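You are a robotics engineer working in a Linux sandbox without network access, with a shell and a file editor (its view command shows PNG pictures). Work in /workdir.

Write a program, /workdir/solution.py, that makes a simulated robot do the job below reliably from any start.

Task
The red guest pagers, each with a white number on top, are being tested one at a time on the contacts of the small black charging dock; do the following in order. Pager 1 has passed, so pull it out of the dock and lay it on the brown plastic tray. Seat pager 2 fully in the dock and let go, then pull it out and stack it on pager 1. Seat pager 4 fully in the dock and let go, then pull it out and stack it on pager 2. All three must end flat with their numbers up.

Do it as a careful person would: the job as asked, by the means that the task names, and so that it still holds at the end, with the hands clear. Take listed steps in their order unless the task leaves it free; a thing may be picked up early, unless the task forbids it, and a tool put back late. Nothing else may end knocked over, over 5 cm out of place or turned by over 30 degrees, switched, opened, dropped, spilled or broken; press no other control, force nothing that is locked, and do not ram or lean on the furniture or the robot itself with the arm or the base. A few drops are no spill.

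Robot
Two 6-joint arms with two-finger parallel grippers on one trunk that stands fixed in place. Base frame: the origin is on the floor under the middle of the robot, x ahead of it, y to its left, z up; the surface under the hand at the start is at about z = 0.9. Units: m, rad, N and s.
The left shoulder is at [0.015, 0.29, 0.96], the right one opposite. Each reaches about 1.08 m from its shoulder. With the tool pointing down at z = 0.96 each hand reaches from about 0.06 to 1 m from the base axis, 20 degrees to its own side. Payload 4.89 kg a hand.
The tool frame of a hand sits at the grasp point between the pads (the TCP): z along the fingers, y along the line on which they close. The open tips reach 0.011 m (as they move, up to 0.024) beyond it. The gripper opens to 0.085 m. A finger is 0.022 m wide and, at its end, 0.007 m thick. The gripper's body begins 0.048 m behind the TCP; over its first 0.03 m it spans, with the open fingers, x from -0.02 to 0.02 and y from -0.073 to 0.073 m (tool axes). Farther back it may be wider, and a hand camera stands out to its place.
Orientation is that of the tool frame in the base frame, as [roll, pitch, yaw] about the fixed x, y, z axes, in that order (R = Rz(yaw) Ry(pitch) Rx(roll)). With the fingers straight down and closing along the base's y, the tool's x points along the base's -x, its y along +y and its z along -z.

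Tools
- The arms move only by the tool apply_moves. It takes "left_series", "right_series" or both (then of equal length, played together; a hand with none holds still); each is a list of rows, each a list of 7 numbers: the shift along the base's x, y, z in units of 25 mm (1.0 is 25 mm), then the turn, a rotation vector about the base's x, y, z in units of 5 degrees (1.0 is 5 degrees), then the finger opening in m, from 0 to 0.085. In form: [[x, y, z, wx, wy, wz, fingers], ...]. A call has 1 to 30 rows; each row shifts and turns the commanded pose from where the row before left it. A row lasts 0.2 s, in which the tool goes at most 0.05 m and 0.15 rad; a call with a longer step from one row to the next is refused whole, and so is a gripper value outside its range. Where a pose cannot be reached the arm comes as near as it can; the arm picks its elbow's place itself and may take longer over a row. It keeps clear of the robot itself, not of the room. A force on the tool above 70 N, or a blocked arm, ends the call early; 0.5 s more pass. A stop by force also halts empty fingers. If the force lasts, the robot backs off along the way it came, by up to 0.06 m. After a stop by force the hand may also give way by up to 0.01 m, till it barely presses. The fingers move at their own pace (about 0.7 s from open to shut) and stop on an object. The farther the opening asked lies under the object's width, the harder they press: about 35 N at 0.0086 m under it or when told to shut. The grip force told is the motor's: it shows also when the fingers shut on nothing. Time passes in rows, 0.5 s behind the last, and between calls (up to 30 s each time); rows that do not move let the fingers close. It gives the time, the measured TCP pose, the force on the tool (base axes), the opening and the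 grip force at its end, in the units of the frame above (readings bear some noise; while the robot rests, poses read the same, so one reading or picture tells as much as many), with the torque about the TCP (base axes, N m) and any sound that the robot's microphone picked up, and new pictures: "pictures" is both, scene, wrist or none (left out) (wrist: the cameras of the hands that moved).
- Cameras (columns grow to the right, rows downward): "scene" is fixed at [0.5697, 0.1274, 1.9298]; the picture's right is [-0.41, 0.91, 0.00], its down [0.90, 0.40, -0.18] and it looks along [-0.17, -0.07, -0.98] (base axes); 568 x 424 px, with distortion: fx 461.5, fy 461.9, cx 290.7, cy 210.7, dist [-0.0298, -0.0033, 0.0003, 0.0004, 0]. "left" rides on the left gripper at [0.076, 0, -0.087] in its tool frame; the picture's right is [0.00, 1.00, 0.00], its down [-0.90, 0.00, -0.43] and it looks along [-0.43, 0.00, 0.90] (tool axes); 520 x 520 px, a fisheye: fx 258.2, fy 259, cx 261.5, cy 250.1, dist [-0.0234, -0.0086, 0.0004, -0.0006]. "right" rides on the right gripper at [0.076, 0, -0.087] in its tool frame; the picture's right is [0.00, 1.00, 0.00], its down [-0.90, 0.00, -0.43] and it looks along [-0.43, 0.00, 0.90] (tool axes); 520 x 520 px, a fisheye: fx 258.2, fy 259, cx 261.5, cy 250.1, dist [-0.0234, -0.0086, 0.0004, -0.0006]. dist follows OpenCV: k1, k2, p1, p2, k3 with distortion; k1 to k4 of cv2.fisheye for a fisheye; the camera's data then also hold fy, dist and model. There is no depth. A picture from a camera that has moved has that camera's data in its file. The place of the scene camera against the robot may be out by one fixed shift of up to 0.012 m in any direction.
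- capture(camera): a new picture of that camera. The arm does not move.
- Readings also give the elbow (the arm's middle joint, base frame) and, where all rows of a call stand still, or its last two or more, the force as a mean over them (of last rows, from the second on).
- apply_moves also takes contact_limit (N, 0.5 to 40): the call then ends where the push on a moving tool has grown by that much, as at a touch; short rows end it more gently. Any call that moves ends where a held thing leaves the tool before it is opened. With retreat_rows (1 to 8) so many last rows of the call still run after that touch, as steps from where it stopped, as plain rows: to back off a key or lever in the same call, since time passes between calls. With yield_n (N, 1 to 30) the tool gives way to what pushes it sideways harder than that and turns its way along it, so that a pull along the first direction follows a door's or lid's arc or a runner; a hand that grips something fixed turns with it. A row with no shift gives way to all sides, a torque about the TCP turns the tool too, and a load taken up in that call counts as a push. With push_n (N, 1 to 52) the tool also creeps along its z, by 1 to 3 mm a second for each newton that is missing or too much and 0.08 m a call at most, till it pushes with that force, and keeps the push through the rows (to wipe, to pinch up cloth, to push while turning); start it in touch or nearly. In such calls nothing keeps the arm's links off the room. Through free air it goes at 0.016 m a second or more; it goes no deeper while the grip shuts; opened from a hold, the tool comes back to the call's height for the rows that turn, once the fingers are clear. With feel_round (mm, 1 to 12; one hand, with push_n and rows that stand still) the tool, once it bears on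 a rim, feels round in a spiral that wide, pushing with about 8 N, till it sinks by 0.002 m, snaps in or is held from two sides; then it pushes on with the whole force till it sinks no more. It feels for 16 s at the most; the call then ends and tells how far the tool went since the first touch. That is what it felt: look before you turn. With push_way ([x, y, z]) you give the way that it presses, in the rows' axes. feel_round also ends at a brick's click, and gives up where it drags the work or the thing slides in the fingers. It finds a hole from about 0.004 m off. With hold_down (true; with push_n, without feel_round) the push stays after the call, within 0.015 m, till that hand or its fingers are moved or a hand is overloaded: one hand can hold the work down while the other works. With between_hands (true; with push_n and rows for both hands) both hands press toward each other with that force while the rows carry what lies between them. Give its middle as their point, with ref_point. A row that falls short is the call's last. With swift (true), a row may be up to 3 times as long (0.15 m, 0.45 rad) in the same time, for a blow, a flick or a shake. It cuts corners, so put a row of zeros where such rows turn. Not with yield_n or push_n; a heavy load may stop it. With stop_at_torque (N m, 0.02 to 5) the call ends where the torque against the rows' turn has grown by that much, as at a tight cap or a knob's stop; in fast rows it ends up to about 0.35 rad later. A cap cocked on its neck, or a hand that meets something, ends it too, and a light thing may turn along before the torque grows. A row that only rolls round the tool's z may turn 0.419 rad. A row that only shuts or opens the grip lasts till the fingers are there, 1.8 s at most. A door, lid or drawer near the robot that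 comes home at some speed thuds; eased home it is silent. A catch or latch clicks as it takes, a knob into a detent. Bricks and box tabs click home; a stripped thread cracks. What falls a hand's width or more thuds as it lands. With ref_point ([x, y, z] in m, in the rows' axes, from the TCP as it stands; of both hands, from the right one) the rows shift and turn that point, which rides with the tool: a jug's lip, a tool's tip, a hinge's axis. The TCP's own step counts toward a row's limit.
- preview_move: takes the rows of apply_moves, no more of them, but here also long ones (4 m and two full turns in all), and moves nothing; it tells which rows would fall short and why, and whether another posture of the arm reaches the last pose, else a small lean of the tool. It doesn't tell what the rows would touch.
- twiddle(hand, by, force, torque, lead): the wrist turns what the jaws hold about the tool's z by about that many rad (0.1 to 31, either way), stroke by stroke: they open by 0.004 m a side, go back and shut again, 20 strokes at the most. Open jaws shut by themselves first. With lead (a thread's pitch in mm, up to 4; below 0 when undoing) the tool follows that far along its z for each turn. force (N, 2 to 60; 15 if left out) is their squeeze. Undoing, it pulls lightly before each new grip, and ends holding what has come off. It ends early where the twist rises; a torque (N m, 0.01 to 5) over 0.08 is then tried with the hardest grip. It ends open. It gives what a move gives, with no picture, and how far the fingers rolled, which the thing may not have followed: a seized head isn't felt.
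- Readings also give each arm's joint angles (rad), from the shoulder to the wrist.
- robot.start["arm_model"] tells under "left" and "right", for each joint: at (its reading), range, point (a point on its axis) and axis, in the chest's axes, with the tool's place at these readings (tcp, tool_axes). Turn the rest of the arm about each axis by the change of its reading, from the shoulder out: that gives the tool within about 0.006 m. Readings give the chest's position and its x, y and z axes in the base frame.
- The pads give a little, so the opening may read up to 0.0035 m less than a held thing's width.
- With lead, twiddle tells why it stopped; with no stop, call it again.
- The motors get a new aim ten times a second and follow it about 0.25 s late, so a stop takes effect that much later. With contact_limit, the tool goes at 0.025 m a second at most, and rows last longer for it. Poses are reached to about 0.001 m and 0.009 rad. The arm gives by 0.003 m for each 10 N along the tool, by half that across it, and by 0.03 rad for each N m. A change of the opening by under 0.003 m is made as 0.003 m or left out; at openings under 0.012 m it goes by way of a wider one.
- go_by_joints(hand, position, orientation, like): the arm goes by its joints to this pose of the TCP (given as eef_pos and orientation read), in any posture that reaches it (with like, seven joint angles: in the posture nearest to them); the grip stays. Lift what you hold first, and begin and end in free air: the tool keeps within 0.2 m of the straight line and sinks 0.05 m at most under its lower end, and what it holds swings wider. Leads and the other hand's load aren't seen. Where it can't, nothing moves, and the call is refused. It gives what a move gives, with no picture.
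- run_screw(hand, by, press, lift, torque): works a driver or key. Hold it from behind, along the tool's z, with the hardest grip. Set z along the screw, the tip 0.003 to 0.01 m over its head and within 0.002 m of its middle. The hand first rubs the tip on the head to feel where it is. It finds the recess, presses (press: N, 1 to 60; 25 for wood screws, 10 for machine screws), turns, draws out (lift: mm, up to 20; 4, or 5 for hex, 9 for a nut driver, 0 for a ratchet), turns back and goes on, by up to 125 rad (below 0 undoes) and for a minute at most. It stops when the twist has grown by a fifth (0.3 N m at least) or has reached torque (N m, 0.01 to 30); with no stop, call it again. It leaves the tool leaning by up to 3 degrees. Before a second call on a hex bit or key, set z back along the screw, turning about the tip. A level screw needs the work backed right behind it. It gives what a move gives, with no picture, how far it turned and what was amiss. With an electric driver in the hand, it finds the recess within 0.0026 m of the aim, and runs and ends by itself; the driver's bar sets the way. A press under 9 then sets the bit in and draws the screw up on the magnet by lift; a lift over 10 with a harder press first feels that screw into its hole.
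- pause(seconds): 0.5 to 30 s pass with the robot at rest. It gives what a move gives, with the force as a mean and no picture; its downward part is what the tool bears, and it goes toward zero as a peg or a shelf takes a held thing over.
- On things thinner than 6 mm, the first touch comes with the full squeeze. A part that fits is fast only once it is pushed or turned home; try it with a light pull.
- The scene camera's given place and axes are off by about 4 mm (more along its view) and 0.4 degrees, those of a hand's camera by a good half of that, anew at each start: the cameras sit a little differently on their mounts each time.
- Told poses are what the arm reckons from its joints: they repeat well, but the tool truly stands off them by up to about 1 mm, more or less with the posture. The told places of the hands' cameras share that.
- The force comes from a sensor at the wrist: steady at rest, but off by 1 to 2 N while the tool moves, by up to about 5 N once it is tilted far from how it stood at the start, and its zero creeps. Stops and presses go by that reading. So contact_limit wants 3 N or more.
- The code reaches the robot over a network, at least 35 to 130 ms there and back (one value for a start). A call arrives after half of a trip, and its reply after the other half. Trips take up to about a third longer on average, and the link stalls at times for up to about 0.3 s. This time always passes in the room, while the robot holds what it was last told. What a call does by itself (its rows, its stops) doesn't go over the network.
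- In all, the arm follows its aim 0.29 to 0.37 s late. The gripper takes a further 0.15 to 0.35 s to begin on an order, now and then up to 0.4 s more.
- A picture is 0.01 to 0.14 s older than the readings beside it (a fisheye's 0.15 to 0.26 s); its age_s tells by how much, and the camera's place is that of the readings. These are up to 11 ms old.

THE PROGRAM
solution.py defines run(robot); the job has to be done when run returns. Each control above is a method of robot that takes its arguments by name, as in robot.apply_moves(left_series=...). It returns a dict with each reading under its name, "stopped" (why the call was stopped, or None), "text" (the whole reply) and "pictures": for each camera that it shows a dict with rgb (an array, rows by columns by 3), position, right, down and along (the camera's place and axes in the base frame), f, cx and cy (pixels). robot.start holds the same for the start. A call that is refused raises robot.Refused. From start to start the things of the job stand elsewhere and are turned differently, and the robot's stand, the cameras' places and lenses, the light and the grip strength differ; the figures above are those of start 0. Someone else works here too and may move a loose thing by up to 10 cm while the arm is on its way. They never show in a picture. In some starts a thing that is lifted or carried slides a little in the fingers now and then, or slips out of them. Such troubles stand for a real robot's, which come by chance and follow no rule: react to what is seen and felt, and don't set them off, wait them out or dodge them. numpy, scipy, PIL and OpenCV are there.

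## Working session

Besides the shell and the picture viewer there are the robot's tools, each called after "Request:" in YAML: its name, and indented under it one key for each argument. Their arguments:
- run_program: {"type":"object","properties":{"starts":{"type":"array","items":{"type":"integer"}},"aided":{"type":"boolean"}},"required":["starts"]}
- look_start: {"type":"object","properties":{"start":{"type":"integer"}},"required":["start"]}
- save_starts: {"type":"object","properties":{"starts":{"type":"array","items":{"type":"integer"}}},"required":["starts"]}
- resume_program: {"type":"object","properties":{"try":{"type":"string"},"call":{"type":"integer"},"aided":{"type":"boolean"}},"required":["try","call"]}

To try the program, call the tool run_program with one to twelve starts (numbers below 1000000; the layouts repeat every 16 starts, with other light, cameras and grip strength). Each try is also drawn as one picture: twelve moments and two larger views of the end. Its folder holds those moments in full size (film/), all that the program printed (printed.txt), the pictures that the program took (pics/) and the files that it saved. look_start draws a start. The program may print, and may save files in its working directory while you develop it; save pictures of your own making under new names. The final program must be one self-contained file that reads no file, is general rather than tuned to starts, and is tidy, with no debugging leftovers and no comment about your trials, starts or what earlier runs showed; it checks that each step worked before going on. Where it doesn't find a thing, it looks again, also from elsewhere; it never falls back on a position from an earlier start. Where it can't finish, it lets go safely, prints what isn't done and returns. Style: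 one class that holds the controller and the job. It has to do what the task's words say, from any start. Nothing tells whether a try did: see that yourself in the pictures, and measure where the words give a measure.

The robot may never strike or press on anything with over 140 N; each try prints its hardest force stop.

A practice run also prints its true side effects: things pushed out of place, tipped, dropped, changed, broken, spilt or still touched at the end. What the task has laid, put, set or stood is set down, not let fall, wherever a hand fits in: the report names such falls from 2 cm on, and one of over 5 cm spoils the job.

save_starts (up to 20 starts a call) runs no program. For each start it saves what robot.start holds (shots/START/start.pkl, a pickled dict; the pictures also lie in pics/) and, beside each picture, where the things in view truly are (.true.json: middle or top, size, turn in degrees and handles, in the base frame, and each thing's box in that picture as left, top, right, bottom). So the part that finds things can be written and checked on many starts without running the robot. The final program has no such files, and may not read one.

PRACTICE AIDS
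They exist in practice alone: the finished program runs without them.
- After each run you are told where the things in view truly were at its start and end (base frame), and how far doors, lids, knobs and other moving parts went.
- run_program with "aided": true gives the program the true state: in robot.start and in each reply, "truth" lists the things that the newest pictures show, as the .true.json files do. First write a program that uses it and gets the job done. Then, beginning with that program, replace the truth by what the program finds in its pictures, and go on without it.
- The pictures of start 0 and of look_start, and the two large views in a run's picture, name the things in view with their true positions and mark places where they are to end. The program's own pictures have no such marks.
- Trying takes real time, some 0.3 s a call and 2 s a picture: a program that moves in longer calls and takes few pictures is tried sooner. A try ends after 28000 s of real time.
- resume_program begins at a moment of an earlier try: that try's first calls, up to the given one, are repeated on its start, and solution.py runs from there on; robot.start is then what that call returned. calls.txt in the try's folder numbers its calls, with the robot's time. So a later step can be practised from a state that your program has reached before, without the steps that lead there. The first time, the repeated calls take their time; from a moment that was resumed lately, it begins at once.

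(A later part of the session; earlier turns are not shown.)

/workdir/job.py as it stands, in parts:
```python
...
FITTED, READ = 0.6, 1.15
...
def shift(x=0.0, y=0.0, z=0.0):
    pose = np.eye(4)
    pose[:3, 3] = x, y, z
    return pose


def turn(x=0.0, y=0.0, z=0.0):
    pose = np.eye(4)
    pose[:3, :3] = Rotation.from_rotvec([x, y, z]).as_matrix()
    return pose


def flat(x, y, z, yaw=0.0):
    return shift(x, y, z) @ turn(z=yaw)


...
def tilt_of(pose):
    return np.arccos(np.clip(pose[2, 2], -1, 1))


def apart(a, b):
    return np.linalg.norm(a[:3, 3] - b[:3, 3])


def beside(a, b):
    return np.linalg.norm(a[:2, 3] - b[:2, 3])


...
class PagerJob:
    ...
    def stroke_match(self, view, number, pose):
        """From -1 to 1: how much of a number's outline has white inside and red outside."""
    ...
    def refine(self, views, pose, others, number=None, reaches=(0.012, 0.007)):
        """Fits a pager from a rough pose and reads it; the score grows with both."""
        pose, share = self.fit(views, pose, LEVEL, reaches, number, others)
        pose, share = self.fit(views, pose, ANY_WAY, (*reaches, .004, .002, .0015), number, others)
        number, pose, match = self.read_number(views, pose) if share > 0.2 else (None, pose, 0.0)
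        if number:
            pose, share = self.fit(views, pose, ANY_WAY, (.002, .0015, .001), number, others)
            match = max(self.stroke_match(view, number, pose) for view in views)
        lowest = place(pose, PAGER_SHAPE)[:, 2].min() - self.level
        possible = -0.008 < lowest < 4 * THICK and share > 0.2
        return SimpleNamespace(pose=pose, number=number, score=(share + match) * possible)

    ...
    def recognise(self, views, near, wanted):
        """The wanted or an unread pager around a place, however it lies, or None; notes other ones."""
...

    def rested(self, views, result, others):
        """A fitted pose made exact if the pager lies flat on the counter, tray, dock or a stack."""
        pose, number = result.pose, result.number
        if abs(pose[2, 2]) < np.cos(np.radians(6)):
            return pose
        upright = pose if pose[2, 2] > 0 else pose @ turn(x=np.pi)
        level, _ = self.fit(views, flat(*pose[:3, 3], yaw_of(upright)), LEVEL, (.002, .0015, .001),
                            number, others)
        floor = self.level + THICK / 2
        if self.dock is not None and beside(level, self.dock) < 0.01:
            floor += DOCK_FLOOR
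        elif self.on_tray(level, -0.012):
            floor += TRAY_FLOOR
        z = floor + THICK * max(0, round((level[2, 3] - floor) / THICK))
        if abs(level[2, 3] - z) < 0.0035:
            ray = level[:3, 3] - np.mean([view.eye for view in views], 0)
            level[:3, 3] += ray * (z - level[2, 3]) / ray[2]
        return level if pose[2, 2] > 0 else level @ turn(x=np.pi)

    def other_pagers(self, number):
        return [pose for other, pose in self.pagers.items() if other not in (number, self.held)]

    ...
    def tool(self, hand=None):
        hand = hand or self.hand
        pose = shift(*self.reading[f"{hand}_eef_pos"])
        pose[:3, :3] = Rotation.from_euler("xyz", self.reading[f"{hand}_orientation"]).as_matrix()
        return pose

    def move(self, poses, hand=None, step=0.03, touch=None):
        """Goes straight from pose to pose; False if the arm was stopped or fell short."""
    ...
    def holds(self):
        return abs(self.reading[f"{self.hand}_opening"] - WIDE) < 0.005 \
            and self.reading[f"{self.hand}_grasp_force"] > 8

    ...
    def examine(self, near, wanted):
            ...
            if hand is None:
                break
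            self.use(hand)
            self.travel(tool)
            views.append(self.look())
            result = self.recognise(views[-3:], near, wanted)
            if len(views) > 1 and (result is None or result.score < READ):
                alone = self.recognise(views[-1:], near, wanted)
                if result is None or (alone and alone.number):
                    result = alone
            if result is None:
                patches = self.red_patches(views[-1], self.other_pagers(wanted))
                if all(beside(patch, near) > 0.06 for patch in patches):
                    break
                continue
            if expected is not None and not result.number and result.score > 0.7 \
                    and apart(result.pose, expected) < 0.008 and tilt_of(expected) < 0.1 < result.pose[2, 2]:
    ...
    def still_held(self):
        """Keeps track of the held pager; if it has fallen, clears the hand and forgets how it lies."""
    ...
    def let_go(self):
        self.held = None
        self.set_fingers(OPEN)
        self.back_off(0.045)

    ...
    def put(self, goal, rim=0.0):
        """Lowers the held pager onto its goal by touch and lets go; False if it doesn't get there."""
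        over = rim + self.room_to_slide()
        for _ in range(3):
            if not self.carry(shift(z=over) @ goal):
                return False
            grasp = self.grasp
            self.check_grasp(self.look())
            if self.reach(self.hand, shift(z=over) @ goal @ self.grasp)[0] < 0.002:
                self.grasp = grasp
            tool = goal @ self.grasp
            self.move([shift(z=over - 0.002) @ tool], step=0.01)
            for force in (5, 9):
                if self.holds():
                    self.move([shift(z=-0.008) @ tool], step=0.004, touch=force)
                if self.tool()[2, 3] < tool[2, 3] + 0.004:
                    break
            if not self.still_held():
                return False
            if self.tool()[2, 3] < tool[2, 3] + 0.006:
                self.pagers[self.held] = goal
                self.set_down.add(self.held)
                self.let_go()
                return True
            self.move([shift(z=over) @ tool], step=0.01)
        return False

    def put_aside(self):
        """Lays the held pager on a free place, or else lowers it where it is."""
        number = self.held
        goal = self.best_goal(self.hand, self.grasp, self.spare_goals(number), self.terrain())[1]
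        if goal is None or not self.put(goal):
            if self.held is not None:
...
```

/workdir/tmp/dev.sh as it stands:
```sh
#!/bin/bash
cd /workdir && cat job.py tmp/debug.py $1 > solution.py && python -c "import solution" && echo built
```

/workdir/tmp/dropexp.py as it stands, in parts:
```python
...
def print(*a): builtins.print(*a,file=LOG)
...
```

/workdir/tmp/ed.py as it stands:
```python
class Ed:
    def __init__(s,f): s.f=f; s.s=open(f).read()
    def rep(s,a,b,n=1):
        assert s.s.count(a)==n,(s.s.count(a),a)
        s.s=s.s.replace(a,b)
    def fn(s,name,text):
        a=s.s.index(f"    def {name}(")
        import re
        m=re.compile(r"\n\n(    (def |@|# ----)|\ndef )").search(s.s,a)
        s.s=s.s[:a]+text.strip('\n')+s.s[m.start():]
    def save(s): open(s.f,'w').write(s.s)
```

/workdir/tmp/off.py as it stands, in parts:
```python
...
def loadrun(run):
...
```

View /workdir/tmp/m.png

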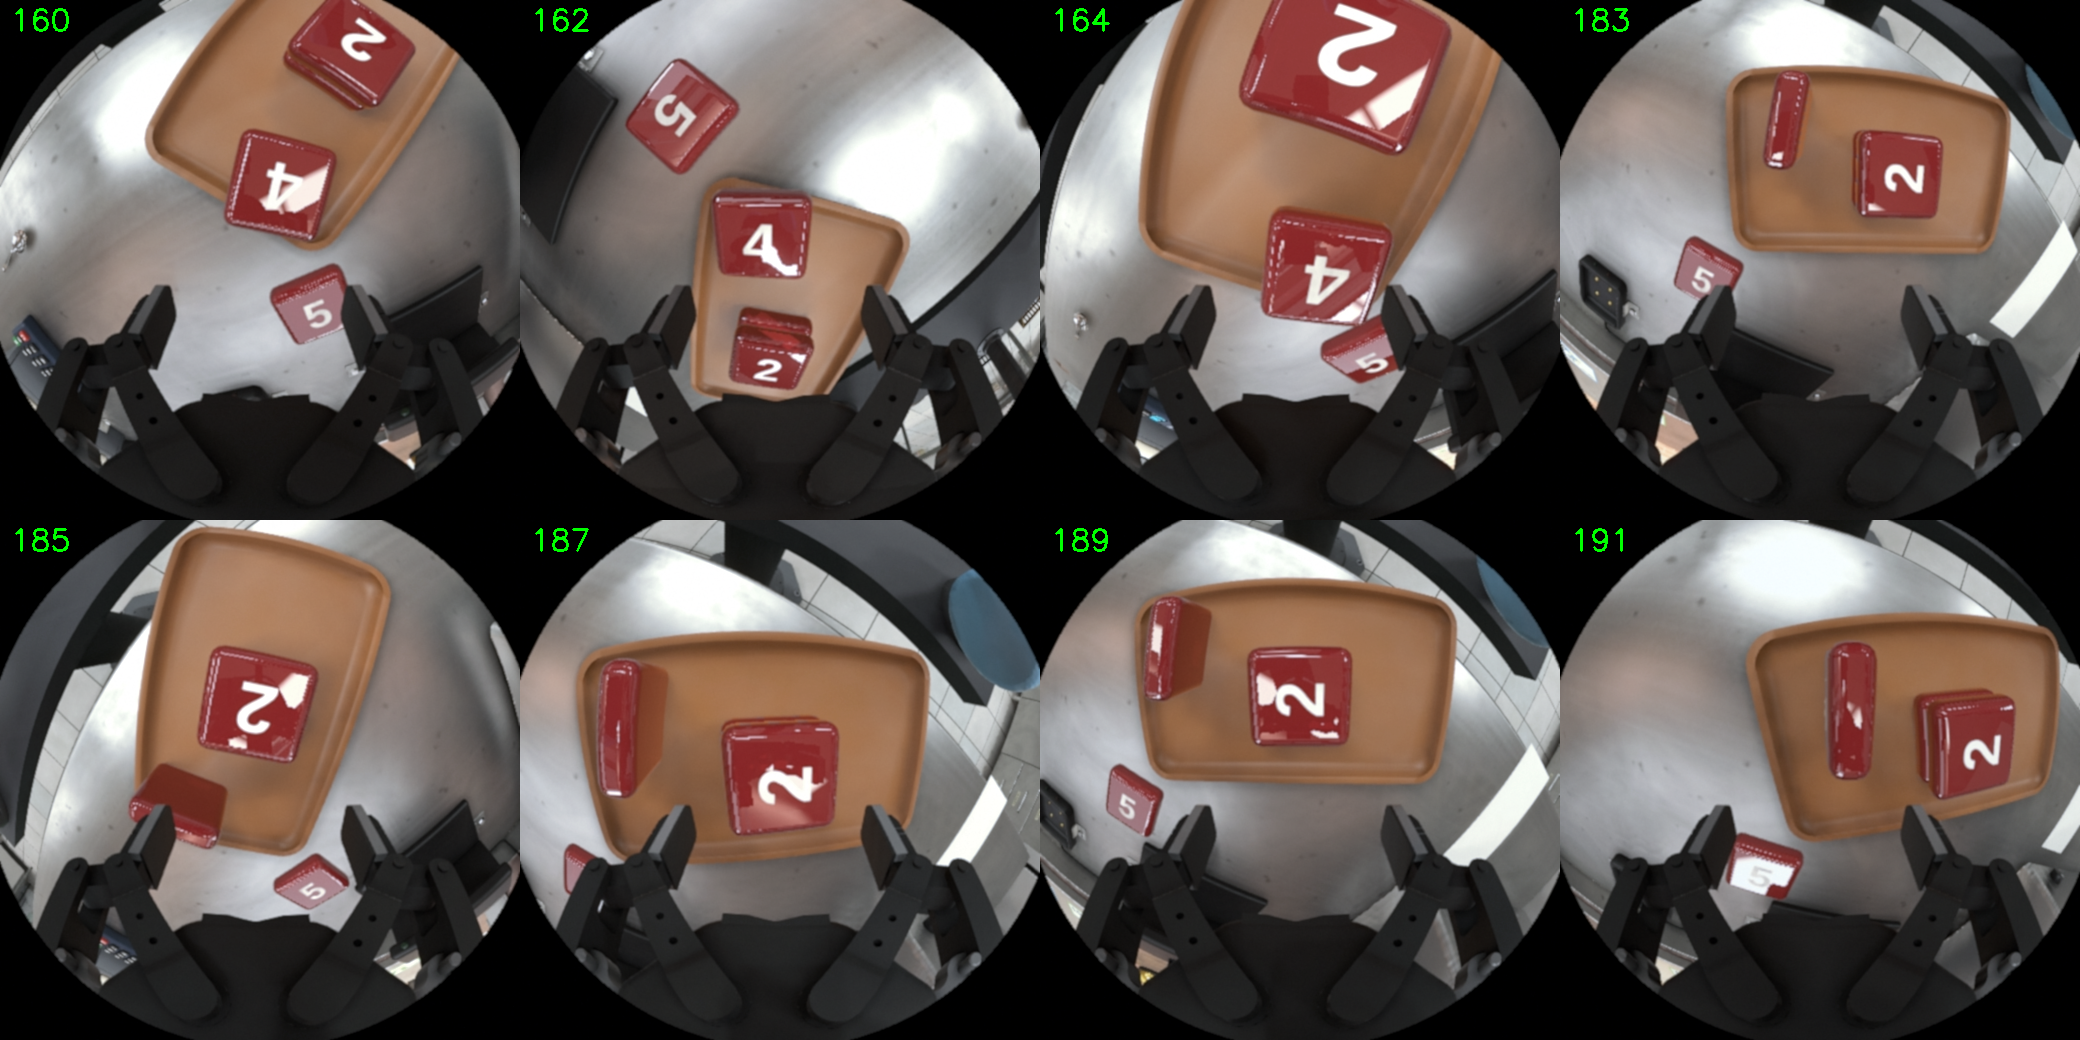

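```bash
cd /workdir && cat > tmp/e1.py <<'E'
import sys; sys.path.insert(0,'tmp')
from ed import Ed
e=Ed('job.py')
e.rep('''            match = max(self.stroke_match(view, number, pose) for view in views)
        lowest =''','''            match = max(self.stroke_match(view, number, pose) for view in views)
        if share + match < 1.0:
            number, match = None, 0.0
        lowest =''')
e.rep('''            elif result.score > best.score and beside(result.pose, near) < 0.1 \\
                    and (result.number or all(apart(result.pose, other) > 0.018 for other in others)):
''','''            elif result.score > best.score and beside(result.pose, near) < 0.1 \\
                    and not self.is_another(views, result, wanted):
''')
e.rep('''    def rested(self, views, result, others):''','''    def is_another(self, views, result, wanted):
        """Whether a fit fills the place of another pager, and isn't read better than that one."""
        for number, pose in self.pagers.items():
            if number not in (wanted, self.held) and apart(pose, result.pose) < 0.018:
                rest = [other for other in self.other_pagers(wanted) if other is not pose]
                rival = self.refine(views, pose, rest, number, (0.004,))
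                if not result.number or (rival.number == number and rival.score > result.score - 0.2):
                    return True
        return False

    def rested(self, views, result, others):''')
e.rep("if result is None or (alone and alone.number):","if result is None or (alone and alone.score >= READ):")
e.save()
E
python tmp/e1.py; cat > tmp/t1.py <<'E'
from off import *
import re
def f(p): return np.round(p[:3,3],4).tolist(), round(np.degrees(tilt_of(p)),1)
j,M,view=loadrun('011_start7')
for cs,near in (((183,),flat(.4604,.1699,.964,np.radians(122))),((185,),flat(.423,.229,.93,.6)),((191,193),flat(.434,.135,.94))):
    vs=[view(c) for c in cs]; r=j.recognise(vs,near,4); print(cs, r and (f(r.pose),r.number,r.score))
j,M,view=loadrun('012_start11')
r=j.recognise([view(60)],flat(.5587,-.0012,.9366,1.37)@turn(x=np.pi/2),2); print(r and (f(r.pose),r.number,r.score))
E
python tmp/t1.py
```

```text
(183,) None
(185,) (([0.4286, 0.2188, 0.9203], np.float64(8.1)), 4, np.float64(1.048384059358526))
(191, 193) (([0.4372, 0.1297, 0.9387], np.float64(89.3)), None, np.float64(0.725))
(([0.5704, -0.0178, 0.9659], np.float64(87.5)), None, np.float64(0.5921052631578947))
```

```bash
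cd /workdir && cat > tmp/e1.py <<'E'
import sys; sys.path.insert(0,'tmp')
from ed import Ed
e=Ed('job.py')
e.rep("if not result.number or (rival.number == number and rival.score > result.score - 0.2):","if result.score < 1.4 or (rival.number == number and rival.score > result.score - 0.2):")
e.rep("and isn't read better than that one.","and isn't read clearly better than that one.")
e.save()
E
python tmp/e1.py; python tmp/t1.py; cat tmp/t_drop.py | head -30; python tmp/t_drop.py 2>&1 | tail -40
```

```text
(183,) None
(185,) None
(191, 193) (([0.4372, 0.1297, 0.9387], np.float64(89.3)), None, np.float64(0.725))
(([0.5704, -0.0178, 0.9659], np.float64(87.5)), None, np.float64(0.5921052631578947))
from off import *
for i in (1,3,8):
    j,views,T=mk(i); j.dock,j.tray,P=truths(T)
    D=pickle.load(open(f'runs/007_start{i}/data.pkl','rb'))
    for d in D:
        if d['cam']=='scene' or d['name'].count('_')!=2: continue
        case,num,k=d['name'].split('_'); v=dview(j,d)
        ps=[t for t in d['truth'] if t['name']=='guest pager' and 'centre' in t]
        tg=d.get('target'); t=tg if isinstance(tg,dict) else min(ps,key=lambda t:np.linalg.norm(np.array(t['centre'])-tg))
        best=None
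        for want in (int(num),1,2,4,5):
            j.pagers={}; t0=time.time(); r=j.recognise([v],flat(t['centre'][0]+.02,t['centre'][1]-.015,.912),want)
            if r is not None and np.linalg.norm(r.pose[:3,3]-t['centre'])<.03: best=r; break
        e=None if best is None else 1000*(best.pose[:3,3]-t['centre'])
        if best is None or not best.number or np.abs(e).max()>5 or abs(np.degrees(tilt_of(best.pose))-t['tilt'])>3:
            print(i,d['name'],t['tilt'],'->',None if best is None else (best.number,round(best.score,2),e.round(1),round(np.degrees(tilt_of(best.pose)))),'%.1fs'%(time.time()-t0))
    print(i,len(D))
1 stack2_4_0 0 -> (None, np.float64(0.55), array([ 12.7,  -3.1, -23. ]), 11) 0.2s
1 stack2_4_3 0 -> (None, np.float64(0.82), array([ 0.9,  2.1, -0.2]), 17) 0.3s
1 stack2_4_4 0 -> (None, np.float64(0.94), array([-3.5,  1.8, -0.1]), 7) 0.1s
1 well_2_0 15 -> (None, np.float64(0.81), array([-2.2,  1.2,  1. ]), 15) 0.4s
1 well_2_3 15 -> (None, np.float64(0.97), array([1.5, 1.7, 1.8]), 21) 0.1s
1 well_2_4 15 -> (None, np.float64(0.53), array([-6.4, -0.5,  3.5]), 17) 0.3s
1 17
3 23
8 18
```

```bash
cd /workdir && cat > tmp/e1.py <<'E'
import sys; sys.path.insert(0,'tmp')
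from ed import Ed
e=Ed('job.py')
e.rep('''            for force in (5, 9):
                if self.holds():
                    self.move([shift(z=-0.008) @ tool], step=0.004, touch=force)
                if self.tool()[2, 3] < tool[2, 3] + 0.004:
                    break
            if not self.still_held():
                return False
            if self.tool()[2, 3] < tool[2, 3] + 0.006:
                self.pagers[self.held] = goal
                self.set_down.add(self.held)
                self.let_go()
                return True
            self.move([shift(z=over) @ tool], step=0.01)
        return False
''','''            for force in (5, 9):
                if self.holds():
                    self.move([shift(z=-0.01) @ tool], step=0.004, touch=force)
                if self.tool()[2, 3] < tool[2, 3] + 0.004:
                    break
            if not self.still_held():
                return False
            touched = bool(self.reading["stopped"])
            if touched and self.tool()[2, 3] < tool[2, 3] + 0.006:
                self.pagers[self.held] = goal
                self.set_down.add(self.held)
                self.let_go()
                return True
            self.move([shift(z=over) @ tool], step=0.01)
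            if not touched:
                break
        if self.held is not None:
            self.still_held()
        return False
''')
e.save()
E
python tmp/e1.py; grep -h -A3 -E '^ +< check_grasp' runs/01[012]_start*/log.txt | grep 'lim=[59]' | grep -v STOP | head; sed -i 's/0\.6))$/0.8))/' tmp/main_inject.py; tmp/dev.sh tmp/main_inject.py
```

```text
built
```

Request:
run_program:
  starts: [19,24,31,16,22,25]
  aided: true

```text
start 19: the program ran to its end; ended at 435 s after 260 calls; force stops 0; side effects: none; picture: runs/013_start19/film.png
truly, at the start (base frame, m): guest pager middle [0.718, 0.01, 0.921], turned 90.0 degrees; order tray top [0.474, 0.374, 0.903], turned -1.0 degrees; guest pager middle [0.332, 0.068, 0.912], turned 161.0 degrees; pager dock top [0.718, 0.01, 0.91], turned -90.0 degrees; guest pager middle [0.463, -0.032, 0.912], turned -127.0 degrees; checker switch middle [0.711, 0.29, 1.025], turned to -26.0 degrees (shut -26.0, open 26.0); pan lid middle [0.637, 0.617, 1.13], turned -90.0 degrees; food pan middle [0.637, 0.617, 1.063], turned -90.0 degrees; order tray middle [0.474, 0.374, 0.907], turned -1.0 degrees; reader clear key middle [0.452, -0.253, 0.936], slid to -0.0 (shut 0.0, open 0.004); reader seven key middle [0.478, -0.253, 0.936], slid to -0.0 (shut 0.0, open 0.004); bain marie heat dial middle [0.464, 0.58, 0.95], turned to 270.0 degrees (shut 270.0, open 0.0); reader four key middle [0.504, -0.253, 0.936], slid to -0.0 (shut 0.0, open 0.004); reader one key middle [0.53, -0.253, 0.936], slid to -0.0 (shut 0.0, open 0.004); reader zero key middle [0.452, -0.28, 0.936], slid to -0.0 (shut 0.0, open 0.004); reader eight key middle [0.478, -0.28, 0.936], slid to -0.0 (shut 0.0, open 0.004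)
truly, at the end (base frame, m): guest pager middle [0.414, 0.383, 0.916], turned -5.0 degrees; order tray top [0.473, 0.374, 0.903], turned -1.0 degrees; guest pager middle [0.413, 0.384, 0.94], turned -5.0 degrees; pager dock top [0.718, 0.01, 0.91], turned -90.0 degrees; guest pager middle [0.413, 0.385, 0.964], turned -95.0 degrees; juice key middle [0.562, -0.538, 1.024], slid to -0.0 (shut 0.0, open 0.004); soda key middle [0.562, -0.58, 1.024], slid to -0.0 (shut 0.0, open 0.004); clear key middle [0.562, -0.622, 1.024], slid to -0.0 (shut 0.0, open 0.004); bain marie heat dial middle [0.464, 0.58, 0.95], turned to 270.0 degrees (shut 270.0, open 0.0); pan lid middle [0.637, 0.617, 1.13], turned -90.0 degrees; cash key middle [0.562, -0.664, 1.024], slid to -0.0 (shut 0.0, open 0.004); paper napkin middle [0.348, 0.598, 0.9], its own corners [[0.448, 0.55, 0.9], [0.448, 0.55, 0.901], [0.248, 0.55, 0.9], [0.248, 0.55, 0.9]], 51% lying open; burger key middle [0.61, -0.538, 1.024], slid to -0.0 (shut 0.0, open 0.004); hot dog key middle [0.61, -0.58, 1.024], slid to -0.0 (shut 0.0, open 0.004); ayran key middle [0.61, -0.622, 1.024], slid to -0.0 (shut 0.0, open 0.004); food pan middle [0.637, 0.617, 1.063], turned -90.0 degrees
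truly, parts that move: checker switch turns from -26 (shut) to 26 (open) degrees: -26 at the start, -26 to -26 on the way, -26 at the end; reader clear key slides from 0 (shut) to 4 (open) mm: -0 at the start, -0 to -0 on the way, -0 at the end; reader seven key slides from 0 (shut) to 4 (open) mm: -0 at the start, -0 to -0 on the way, -0 at the end; bain marie heat dial turns from 270 (shut) to 0 (open) degrees: 270 at the start, 270 to 270 on the way, 270 at the end; reader four key slides from 0 (shut) to 4 (open) mm: -0 at the start, -0 to -0 on the way, -0 at the end; reader one key slides from 0 (shut) to 4 (open) mm: -0 at the start, -0 to -0 on the way, -0 at the end; reader zero key slides from 0 (shut) to 4 (open) mm: -0 at the start, -0 to -0 on the way, -0 at the end; reader eight key slides from 0 (shut) to 4 (open) mm: -0 at the start, -0 to -0 on the way, -0 at the end
Done: lay pager 1 on the tray.
Done: seat pager 2 in the dock.
Pager 2 slipped out of the fingers.
Pager 2 slipped out of the fingers.
Pager 2 slipped out of the fingers.
Done: stack pager 2 on pager 1.
Pager 4 slipped out of the fingers.
Done: seat pager 4 in the dock.
Pager 4 slipped out of the fingers.
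Pager 4 slipped out of the fingers.
Pager 4 slipped out of the fingers.
Done: stack pager 4 on pager 2.
time 435.3 calls 260 pics 85

start 24: the program ran to its end; ended at 723 s after 409 calls; force stops 1, the hardest at 70 N; side effects: bain marie lid3 was pushed out of place; picture: runs/013_start24/film.png
truly, at the start (base frame, m): guest pager middle [0.768, 0.01, 0.921], turned 90.0 degrees; order tray top [0.487, 0.391, 0.903], turned -171.0 degrees; guest pager middle [0.505, 0.089, 0.912], turned 49.0 degrees; pager dock top [0.768, 0.01, 0.91], turned -90.0 degrees; guest pager middle [0.574, -0.094, 0.912], turned 55.0 degrees; reader four key middle [0.554, -0.253, 0.936], slid to -0.0 (shut 0.0, open 0.004); reader seven key middle [0.528, -0.253, 0.936], slid to -0.0 (shut 0.0, open 0.004); reader one key middle [0.58, -0.253, 0.936], slid to -0.0 (shut 0.0, open 0.004); reader clear key middle [0.502, -0.253, 0.936], slid to -0.0 (shut 0.0, open 0.004); reader five key middle [0.554, -0.28, 0.936], slid to -0.0 (shut 0.0, open 0.004); reader eight key middle [0.528, -0.28, 0.936], slid to -0.0 (shut 0.0, open 0.004); reader two key middle [0.58, -0.28, 0.936], slid to -0.0 (shut 0.0, open 0.004); reader zero key middle [0.502, -0.28, 0.936], slid to -0.0 (shut 0.0, open 0.004); teaspoon middle [0.398, -0.17, 0.907], turned 90.0 degrees; card reader middle [0.58, -0.28, 0.916], turned -90.0 degrees; reader six key middle [0.554, -0.307, 0.936], slid to -0.0 (shut 0.0, open 0.004)
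truly, at the end (base frame, m): guest pager middle [0.422, 0.375, 0.916], turned -82.0 degrees; order tray top [0.487, 0.391, 0.903], turned -171.0 degrees; guest pager middle [0.422, 0.376, 0.94], turned 8.0 degrees; pager dock top [0.768, 0.01, 0.91], turned -90.0 degrees; guest pager middle [0.497, 0.387, 0.94], turned 100.0 degrees; pan lid middle [0.594, 0.607, 1.13], turned -97.0 degrees; bain marie heat dial middle [0.514, 0.58, 0.95], turned to 270.0 degrees (shut 270.0, open 0.0); paper napkin middle [0.398, 0.598, 0.9], its own corners [[0.498, 0.55, 0.9], [0.498, 0.55, 0.901], [0.298, 0.55, 0.9], [0.298, 0.55, 0.9]], 51% lying open; juice key middle [0.612, -0.538, 1.024], slid to -0.0 (shut 0.0, open 0.004); soda key middle [0.612, -0.58, 1.024], slid to -0.0 (shut 0.0, open 0.004); clear key middle [0.612, -0.622, 1.024], slid to -0.0 (shut 0.0, open 0.004); cash key middle [0.612, -0.664, 1.024], slid to -0.0 (shut 0.0, open 0.004)
truly, parts that move: reader four key slides from 0 (shut) to 4 (open) mm: -0 at the start, -0 to -0 on the way, -0 at the end; reader seven key slides from 0 (shut) to 4 (open) mm: -0 at the start, -0 to -0 on the way, -0 at the end; reader one key slides from 0 (shut) to 4 (open) mm: -0 at the start, -0 to -0 on the way, -0 at the end; reader clear key slides from 0 (shut) to 4 (open) mm: -0 at the start, -0 to -0 on the way, -0 at the end; reader five key slides from 0 (shut) to 4 (open) mm: -0 at the start, -0 to -0 on the way, -0 at the end; reader eight key slides from 0 (shut) to 4 (open) mm: -0 at the start, -0 to -0 on the way, -0 at the end; reader two key slides from 0 (shut) to 4 (open) mm: -0 at the start, -0 to -0 on the way, -0 at the end; reader zero key slides from 0 (shut) to 4 (open) mm: -0 at the start, -0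 to -0 on the way, -0 at the end
Pager 1 slipped out of the fingers.
Done: lay pager 1 on the tray.
Pager 2 slipped out of the fingers.
Done: seat pager 2 in the dock.
Pager 2 slipped out of the fingers.
Done: stack pager 2 on pager 1.
Done: seat pager 4 in the dock.
Pager 4 slipped out of the fingers.
Pager 4 slipped out of the fingers.
Pager 4 slipped out of the fingers.
Pager 4 slipped out of the fingers.
Pager 4 slipped out of the fingers.
Pager 4 slipped out of the fingers.
Stopped, because pager 4 doesn't stay in its place on the tray. Not done: stack pager 4 on pager 2.
time 722.7 calls 409 pics 140

start 31: the program ran to its end; ended at 807 s after 390 calls; force stops 1, the hardest at 70 N; side effects: none; picture: runs/013_start31/film.png
truly, at the start (base frame, m): guest pager middle [0.768, 0.01, 0.921], turned 90.0 degrees; order tray top [0.446, 0.385, 0.903], turned -174.0 degrees; guest pager middle [0.499, 0.058, 0.912], turned 172.0 degrees; pager dock top [0.768, 0.01, 0.91], turned -90.0 degrees; guest pager middle [0.523, -0.149, 0.912], turned 138.0 degrees; guest pager middle [0.62, 0.17, 0.912], turned 90.0 degrees; checker switch middle [0.761, 0.29, 1.025], turned to -26.0 degrees (shut -26.0, open 26.0); order tray middle [0.446, 0.385, 0.907], turned -174.0 degrees; reader clear key middle [0.502, -0.253, 0.936], slid to -0.0 (shut 0.0, open 0.004); teaspoon middle [0.398, -0.17, 0.907], turned 90.0 degrees; reader seven key middle [0.528, -0.253, 0.936], slid to -0.0 (shut 0.0, open 0.004); reader four key middle [0.554, -0.253, 0.936], slid to -0.0 (shut 0.0, open 0.004); reader zero key middle [0.502, -0.28, 0.936], slid to -0.0 (shut 0.0, open 0.004); reader eight key middle [0.528, -0.28, 0.936], slid to -0.0 (shut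 0.0, open 0.004); reader one key middle [0.58, -0.253, 0.936], slid to -0.0 (shut 0.0, open 0.004); reader five key middle [0.554, -0.28, 0.936], slid to -0.0 (shut 0.0, open 0.004)
truly, at the end (base frame, m): guest pager middle [0.385, 0.386, 0.916], turned 4.0 degrees; order tray top [0.446, 0.385, 0.903], turned -174.0 degrees; guest pager middle [0.386, 0.386, 0.94], turned 94.0 degrees; pager dock top [0.768, 0.01, 0.91], turned -90.0 degrees; guest pager middle [0.474, 0.386, 0.94], turned 94.0 degrees; bain marie heat dial middle [0.515, 0.579, 0.95], turned to 270.0 degrees (shut 270.0, open 0.0); paper napkin middle [0.398, 0.598, 0.9], its own corners [[0.498, 0.55, 0.9], [0.498, 0.55, 0.901], [0.298, 0.55, 0.9], [0.298, 0.55, 0.9]], 51% lying open; juice key middle [0.612, -0.538, 1.024], slid to -0.0 (shut 0.0, open 0.004); soda key middle [0.612, -0.58, 1.024], slid to -0.0 (shut 0.0, open 0.004); clear key middle [0.612, -0.622, 1.024], slid to -0.0 (shut 0.0, open 0.004); cash key middle [0.612, -0.664, 1.024], slid to -0.0 (shut 0.0, open 0.004)
truly, parts that move: checker switch turns from -26 (shut) to 26 (open) degrees: -26 at the start, -26 to -26 on the way, -26 at the end; reader clear key slides from 0 (shut) to 4 (open) mm: -0 at the start, -0 to -0 on the way, -0 at the end; reader seven key slides from 0 (shut) to 4 (open) mm: -0 at the start, -0 to -0 on the way, -0 at the end; reader four key slides from 0 (shut) to 4 (open) mm: -0 at the start, -0 to -0 on the way, -0 at the end; reader zero key slides from 0 (shut) to 4 (open) mm: -0 at the start, -0 to -0 on the way, -0 at the end; reader eight key slides from 0 (shut) to 4 (open) mm: -0 at the start, -0 to -0 on the way, -0 at the end; reader one key slides from 0 (shut) to 4 (open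) mm: -0 at the start, -0 to -0 on the way, -0 at the end; reader five key slides from 0 (shut) to 4 (open) mm: -0 at the start, -0 to -0 on the way, -0 at the end
Done: lay pager 1 on the tray.
Pager 2 slipped out of the fingers.
Done: seat pager 2 in the dock.
Done: stack pager 2 on pager 1.
Pager 4 slipped out of the fingers.
Done: seat pager 4 in the dock.
Pager 4 slipped out of the fingers.
Pager 4 slipped out of the fingers.
Pager 4 slipped out of the fingers.
Stopped, because pager 4 doesn't stay in its place on the tray. Not done: stack pager 4 on pager 2.
time 806.9 calls 390 pics 146

start 16: the program ran to its end; ended at 246 s after 149 calls; force stops 0; side effects: none; picture: runs/013_start16/film.png
truly, at the start (base frame, m): guest pager middle [0.768, -0.04, 0.921], turned 90.0 degrees; order tray top [0.408, 0.272, 0.903], turned -101.0 degrees; guest pager middle [0.415, -0.052, 0.912], turned -128.0 degrees; pager dock top [0.768, -0.04, 0.91], turned -90.0 degrees; guest pager middle [0.597, -0.151, 0.912], turned 99.0 degrees; reader seven key middle [0.528, -0.303, 0.936], slid to -0.0 (shut 0.0, open 0.004); reader clear key middle [0.502, -0.303, 0.936], slid to -0.0 (shut 0.0, open 0.004); reader four key middle [0.554, -0.303, 0.936], slid to -0.0 (shut 0.0, open 0.004); reader one key middle [0.58, -0.303, 0.936], slid to -0.0 (shut 0.0, open 0.004); reader eight key middle [0.528, -0.33, 0.936], slid to -0.0 (shut 0.0, open 0.004); reader zero key middle [0.502, -0.33, 0.936], slid to -0.0 (shut 0.0, open 0.004); reader five key middle [0.554, -0.33, 0.936], slid to -0.0 (shut 0.0, open 0.004); reader two key middle [0.58, -0.33, 0.936], slid to -0.0 (shut 0.0, open 0.004); reader nine key middle [0.528, -0.357, 0.936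], slid to -0.0 (shut 0.0, open 0.004); reader ok key middle [0.502, -0.357, 0.936], slid to -0.0 (shut 0.0, open 0.004); reader six key middle [0.554, -0.357, 0.936], slid to -0.0 (shut 0.0, open 0.004)
truly, at the end (base frame, m): guest pager middle [0.404, 0.271, 0.916], turned 78.0 degrees; order tray top [0.408, 0.272, 0.903], turned -101.0 degrees; guest pager middle [0.404, 0.271, 0.94], turned -102.0 degrees; pager dock top [0.768, -0.04, 0.91], turned -90.0 degrees; guest pager middle [0.404, 0.272, 0.964], turned 78.0 degrees; bain marie heat dial middle [0.514, 0.53, 0.95], turned to 270.0 degrees (shut 270.0, open 0.0); paper napkin middle [0.398, 0.548, 0.9], its own corners [[0.498, 0.5, 0.9], [0.498, 0.5, 0.901], [0.298, 0.5, 0.9], [0.298, 0.5, 0.9]], 51% lying open; juice key middle [0.612, -0.588, 1.024], slid to -0.0 (shut 0.0, open 0.004); soda key middle [0.612, -0.63, 1.024], slid to -0.0 (shut 0.0, open 0.004); pan lid middle [0.687, 0.567, 1.13], turned -90.0 degrees; clear key middle [0.612, -0.672, 1.024], slid to -0.0 (shut 0.0, open 0.004); cash key middle [0.612, -0.714, 1.024], slid to -0.0 (shut 0.0, open 0.004)
truly, parts that move: reader seven key slides from 0 (shut) to 4 (open) mm: -0 at the start, -0 to -0 on the way, -0 at the end; reader clear key slides from 0 (shut) to 4 (open) mm: -0 at the start, -0 to -0 on the way, -0 at the end; reader four key slides from 0 (shut) to 4 (open) mm: -0 at the start, -0 to -0 on the way, -0 at the end; reader one key slides from 0 (shut) to 4 (open) mm: -0 at the start, -0 to -0 on the way, -0 at the end; reader eight key slides from 0 (shut) to 4 (open) mm: -0 at the start, -0 to -0 on the way, -0 at the end; reader zero key slides from 0 (shut) to 4 (open) mm: -0 at the start, -0 to -0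 on the way, -0 at the end; reader five key slides from 0 (shut) to 4 (open) mm: -0 at the start, -0 to -0 on the way, -0 at the end; reader two key slides from 0 (shut) to 4 (open) mm: -0 at the start, -0 to -0 on the way, -0 at the end
Done: lay pager 1 on the tray.
Pager 2 slipped out of the fingers.
Done: seat pager 2 in the dock.
Pager 2 slipped out of the fingers.
Done: stack pager 2 on pager 1.
Done: seat pager 4 in the dock.
Pager 4 slipped out of the fingers.
Done: stack pager 4 on pager 2.
time 245.8 calls 149 pics 48

start 22: the program ran to its end; ended at 355 s after 218 calls; force stops 0; side effects: none; picture: runs/013_start22/film.png
truly, at the start (base frame, m): guest pager middle [0.818, 0.01, 0.921], turned 90.0 degrees; order tray top [0.443, 0.292, 0.903], turned 103.0 degrees; guest pager middle [0.61, -0.036, 0.912], turned 17.0 degrees; pager dock top [0.818, 0.01, 0.91], turned -90.0 degrees; guest pager middle [0.654, -0.169, 0.912], turned -26.0 degrees; reader clear key middle [0.552, -0.253, 0.936], slid to -0.0 (shut 0.0, open 0.004); reader seven key middle [0.578, -0.253, 0.936], slid to -0.0 (shut 0.0, open 0.004); reader zero key middle [0.552, -0.28, 0.936], slid to -0.0 (shut 0.0, open 0.004); reader eight key middle [0.578, -0.28, 0.936], slid to -0.0 (shut 0.0, open 0.004); reader four key middle [0.604, -0.253, 0.936], slid to -0.0 (shut 0.0, open 0.004); reader ok key middle [0.552, -0.307, 0.936], slid to -0.0 (shut 0.0, open 0.004); reader five key middle [0.604, -0.28, 0.936], slid to -0.0 (shut 0.0, open 0.004); reader nine key middle [0.578, -0.307, 0.936], slid to -0.0 (shut 0.0, open 0.004); reader one key middle [0.63, -0.253, 0.936], slid to -0.0 (shut 0.0, open 0.004); reader six key middle [0.604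, -0.307, 0.936], slid to -0.0 (shut 0.0, open 0.004); reader two key middle [0.63, -0.28, 0.936], slid to -0.0 (shut 0.0, open 0.004)
truly, at the end (base frame, m): guest pager middle [0.438, 0.294, 0.916], turned -142.0 degrees; order tray top [0.443, 0.292, 0.903], turned 103.0 degrees; guest pager middle [0.437, 0.294, 0.94], turned -52.0 degrees; pager dock top [0.818, 0.01, 0.91], turned -90.0 degrees; guest pager middle [0.435, 0.296, 0.964], turned -52.0 degrees; paper napkin middle [0.448, 0.598, 0.9], its own corners [[0.548, 0.55, 0.9], [0.548, 0.55, 0.901], [0.348, 0.55, 0.9], [0.348, 0.55, 0.9]], 51% lying open; bain marie heat dial middle [0.564, 0.58, 0.95], turned to 270.0 degrees (shut 270.0, open 0.0)
truly, parts that move: reader clear key slides from 0 (shut) to 4 (open) mm: -0 at the start, -0 to -0 on the way, -0 at the end; reader seven key slides from 0 (shut) to 4 (open) mm: -0 at the start, -0 to -0 on the way, -0 at the end; reader zero key slides from 0 (shut) to 4 (open) mm: -0 at the start, -0 to -0 on the way, -0 at the end; reader eight key slides from 0 (shut) to 4 (open) mm: -0 at the start, -0 to -0 on the way, -0 at the end; reader four key slides from 0 (shut) to 4 (open) mm: -0 at the start, -0 to -0 on the way, -0 at the end; reader ok key slides from 0 (shut) to 4 (open) mm: -0 at the start, -0 to -0 on the way, -0 at the end; reader five key slides from 0 (shut) to 4 (open) mm: -0 at the start, -0 to -0 on the way, -0 at the end; reader nine key slides from 0 (shut) to 4 (open) mm: -0 at the start, -0 to -0 on the way, -0 at the end
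Pager 1 slipped out of the fingers.
Pager 1 slipped out of the fingers.
Pager 1 slipped out of the fingers.
Done: lay pager 1 on the tray.
Done: seat pager 2 in the dock.
Pager 2 slipped out of the fingers.
Pager 2 slipped out of the fingers.
Pager 2 slipped out of the fingers.
Pager 2 slipped out of the fingers.
Done: stack pager 2 on pager 1.
Done: seat pager 4 in the dock.
Done: stack pager 4 on pager 2.
time 354.7 calls 218 pics 69

start 25: the program ran to its end; ended at 586 s after 331 calls; force stops 0; side effects: none; picture: runs/013_start25/film.png
truly, at the start (base frame, m): guest pager middle [0.818, -0.04, 0.921], turned 90.0 degrees; order tray top [0.538, 0.331, 0.903], turned -7.0 degrees; guest pager middle [0.465, -0.075, 0.912], turned 1.0 degrees; pager dock top [0.818, -0.04, 0.91], turned -90.0 degrees; guest pager middle [0.609, -0.183, 0.912], turned 22.0 degrees; order tray middle [0.538, 0.331, 0.907], turned -7.0 degrees; teaspoon middle [0.448, -0.22, 0.907], turned 90.0 degrees; guest pager middle [0.67, 0.12, 0.912], turned 90.0 degrees; reader clear key middle [0.552, -0.303, 0.936], slid to -0.0 (shut 0.0, open 0.004); checker switch middle [0.811, 0.24, 1.025], turned to -26.0 degrees (shut -26.0, open 26.0); reader seven key middle [0.578, -0.303, 0.936], slid to -0.0 (shut 0.0, open 0.004); reader zero key middle [0.552, -0.33, 0.936], slid to -0.0 (shut 0.0, open 0.004); reader four key middle [0.604, -0.303, 0.936], slid to -0.0 (shut 0.0, open 0.004); reader eight key middle [0.578, -0.33, 0.936], slid to -0.0 (shut 0.0, open 0.004); reader ok key middle [0.552, -0.357, 0.936], slid to -0.0 (shut 0.0, open 0.004); reader five key middle [0.604, -0.33, 0.936], slid to -0.0 (shut 0.0, open 0.004)
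truly, at the end (base frame, m): guest pager middle [0.479, 0.328, 0.916], turned -98.0 degrees; order tray top [0.538, 0.331, 0.903], turned -7.0 degrees; guest pager middle [0.479, 0.328, 0.94], turned 82.0 degrees; pager dock top [0.818, -0.04, 0.91], turned -90.0 degrees; guest pager middle [0.48, 0.328, 0.964], turned -98.0 degrees; paper napkin middle [0.448, 0.548, 0.9], its own corners [[0.548, 0.5, 0.9], [0.548, 0.5, 0.901], [0.348, 0.5, 0.9], [0.348, 0.5, 0.9]], 51% lying open; bain marie heat dial middle [0.564, 0.53, 0.95], turned to 270.0 degrees (shut 270.0, open 0.0)
truly, parts that move: reader clear key slides from 0 (shut) to 4 (open) mm: -0 at the start, -0 to -0 on the way, -0 at the end; checker switch turns from -26 (shut) to 26 (open) degrees: -26 at the start, -26 to -26 on the way, -26 at the end; reader seven key slides from 0 (shut) to 4 (open) mm: -0 at the start, -0 to -0 on the way, -0 at the end; reader zero key slides from 0 (shut) to 4 (open) mm: -0 at the start, -0 to -0 on the way, -0 at the end; reader four key slides from 0 (shut) to 4 (open) mm: -0 at the start, -0 to -0 on the way, -0 at the end; reader eight key slides from 0 (shut) to 4 (open) mm: -0 at the start, -0 to -0 on the way, -0 at the end; reader ok key slides from 0 (shut) to 4 (open) mm: -0 at the start, -0 to -0 on the way, -0 at the end; reader five key slides from 0 (shut) to 4 (open) mm: -0 at the start, -0 to -0 on the way, -0 at the end
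Pager 1 slipped out of the fingers.
Done: lay pager 1 on the tray.
Done: seat pager 2 in the dock.
Pager 2 slipped out of the fingers.
Pager 2 slipped out of the fingers.
Pager 2 slipped out of the fingers.
Done: stack pager 2 on pager 1.
Pager 4 slipped out of the fingers.
Done: seat pager 4 in the dock.
Pager 4 slipped out of the fingers.
Pager 4 slipped out of the fingers.
Pager 4 slipped out of the fingers.
Pager 4 slipped out of the fingers.
Pager 4 slipped out of the fingers.
Pager 4 slipped out of the fingers.
Done: stack pager 4 on pager 2.
time 586.4 calls 331 pics 105
```

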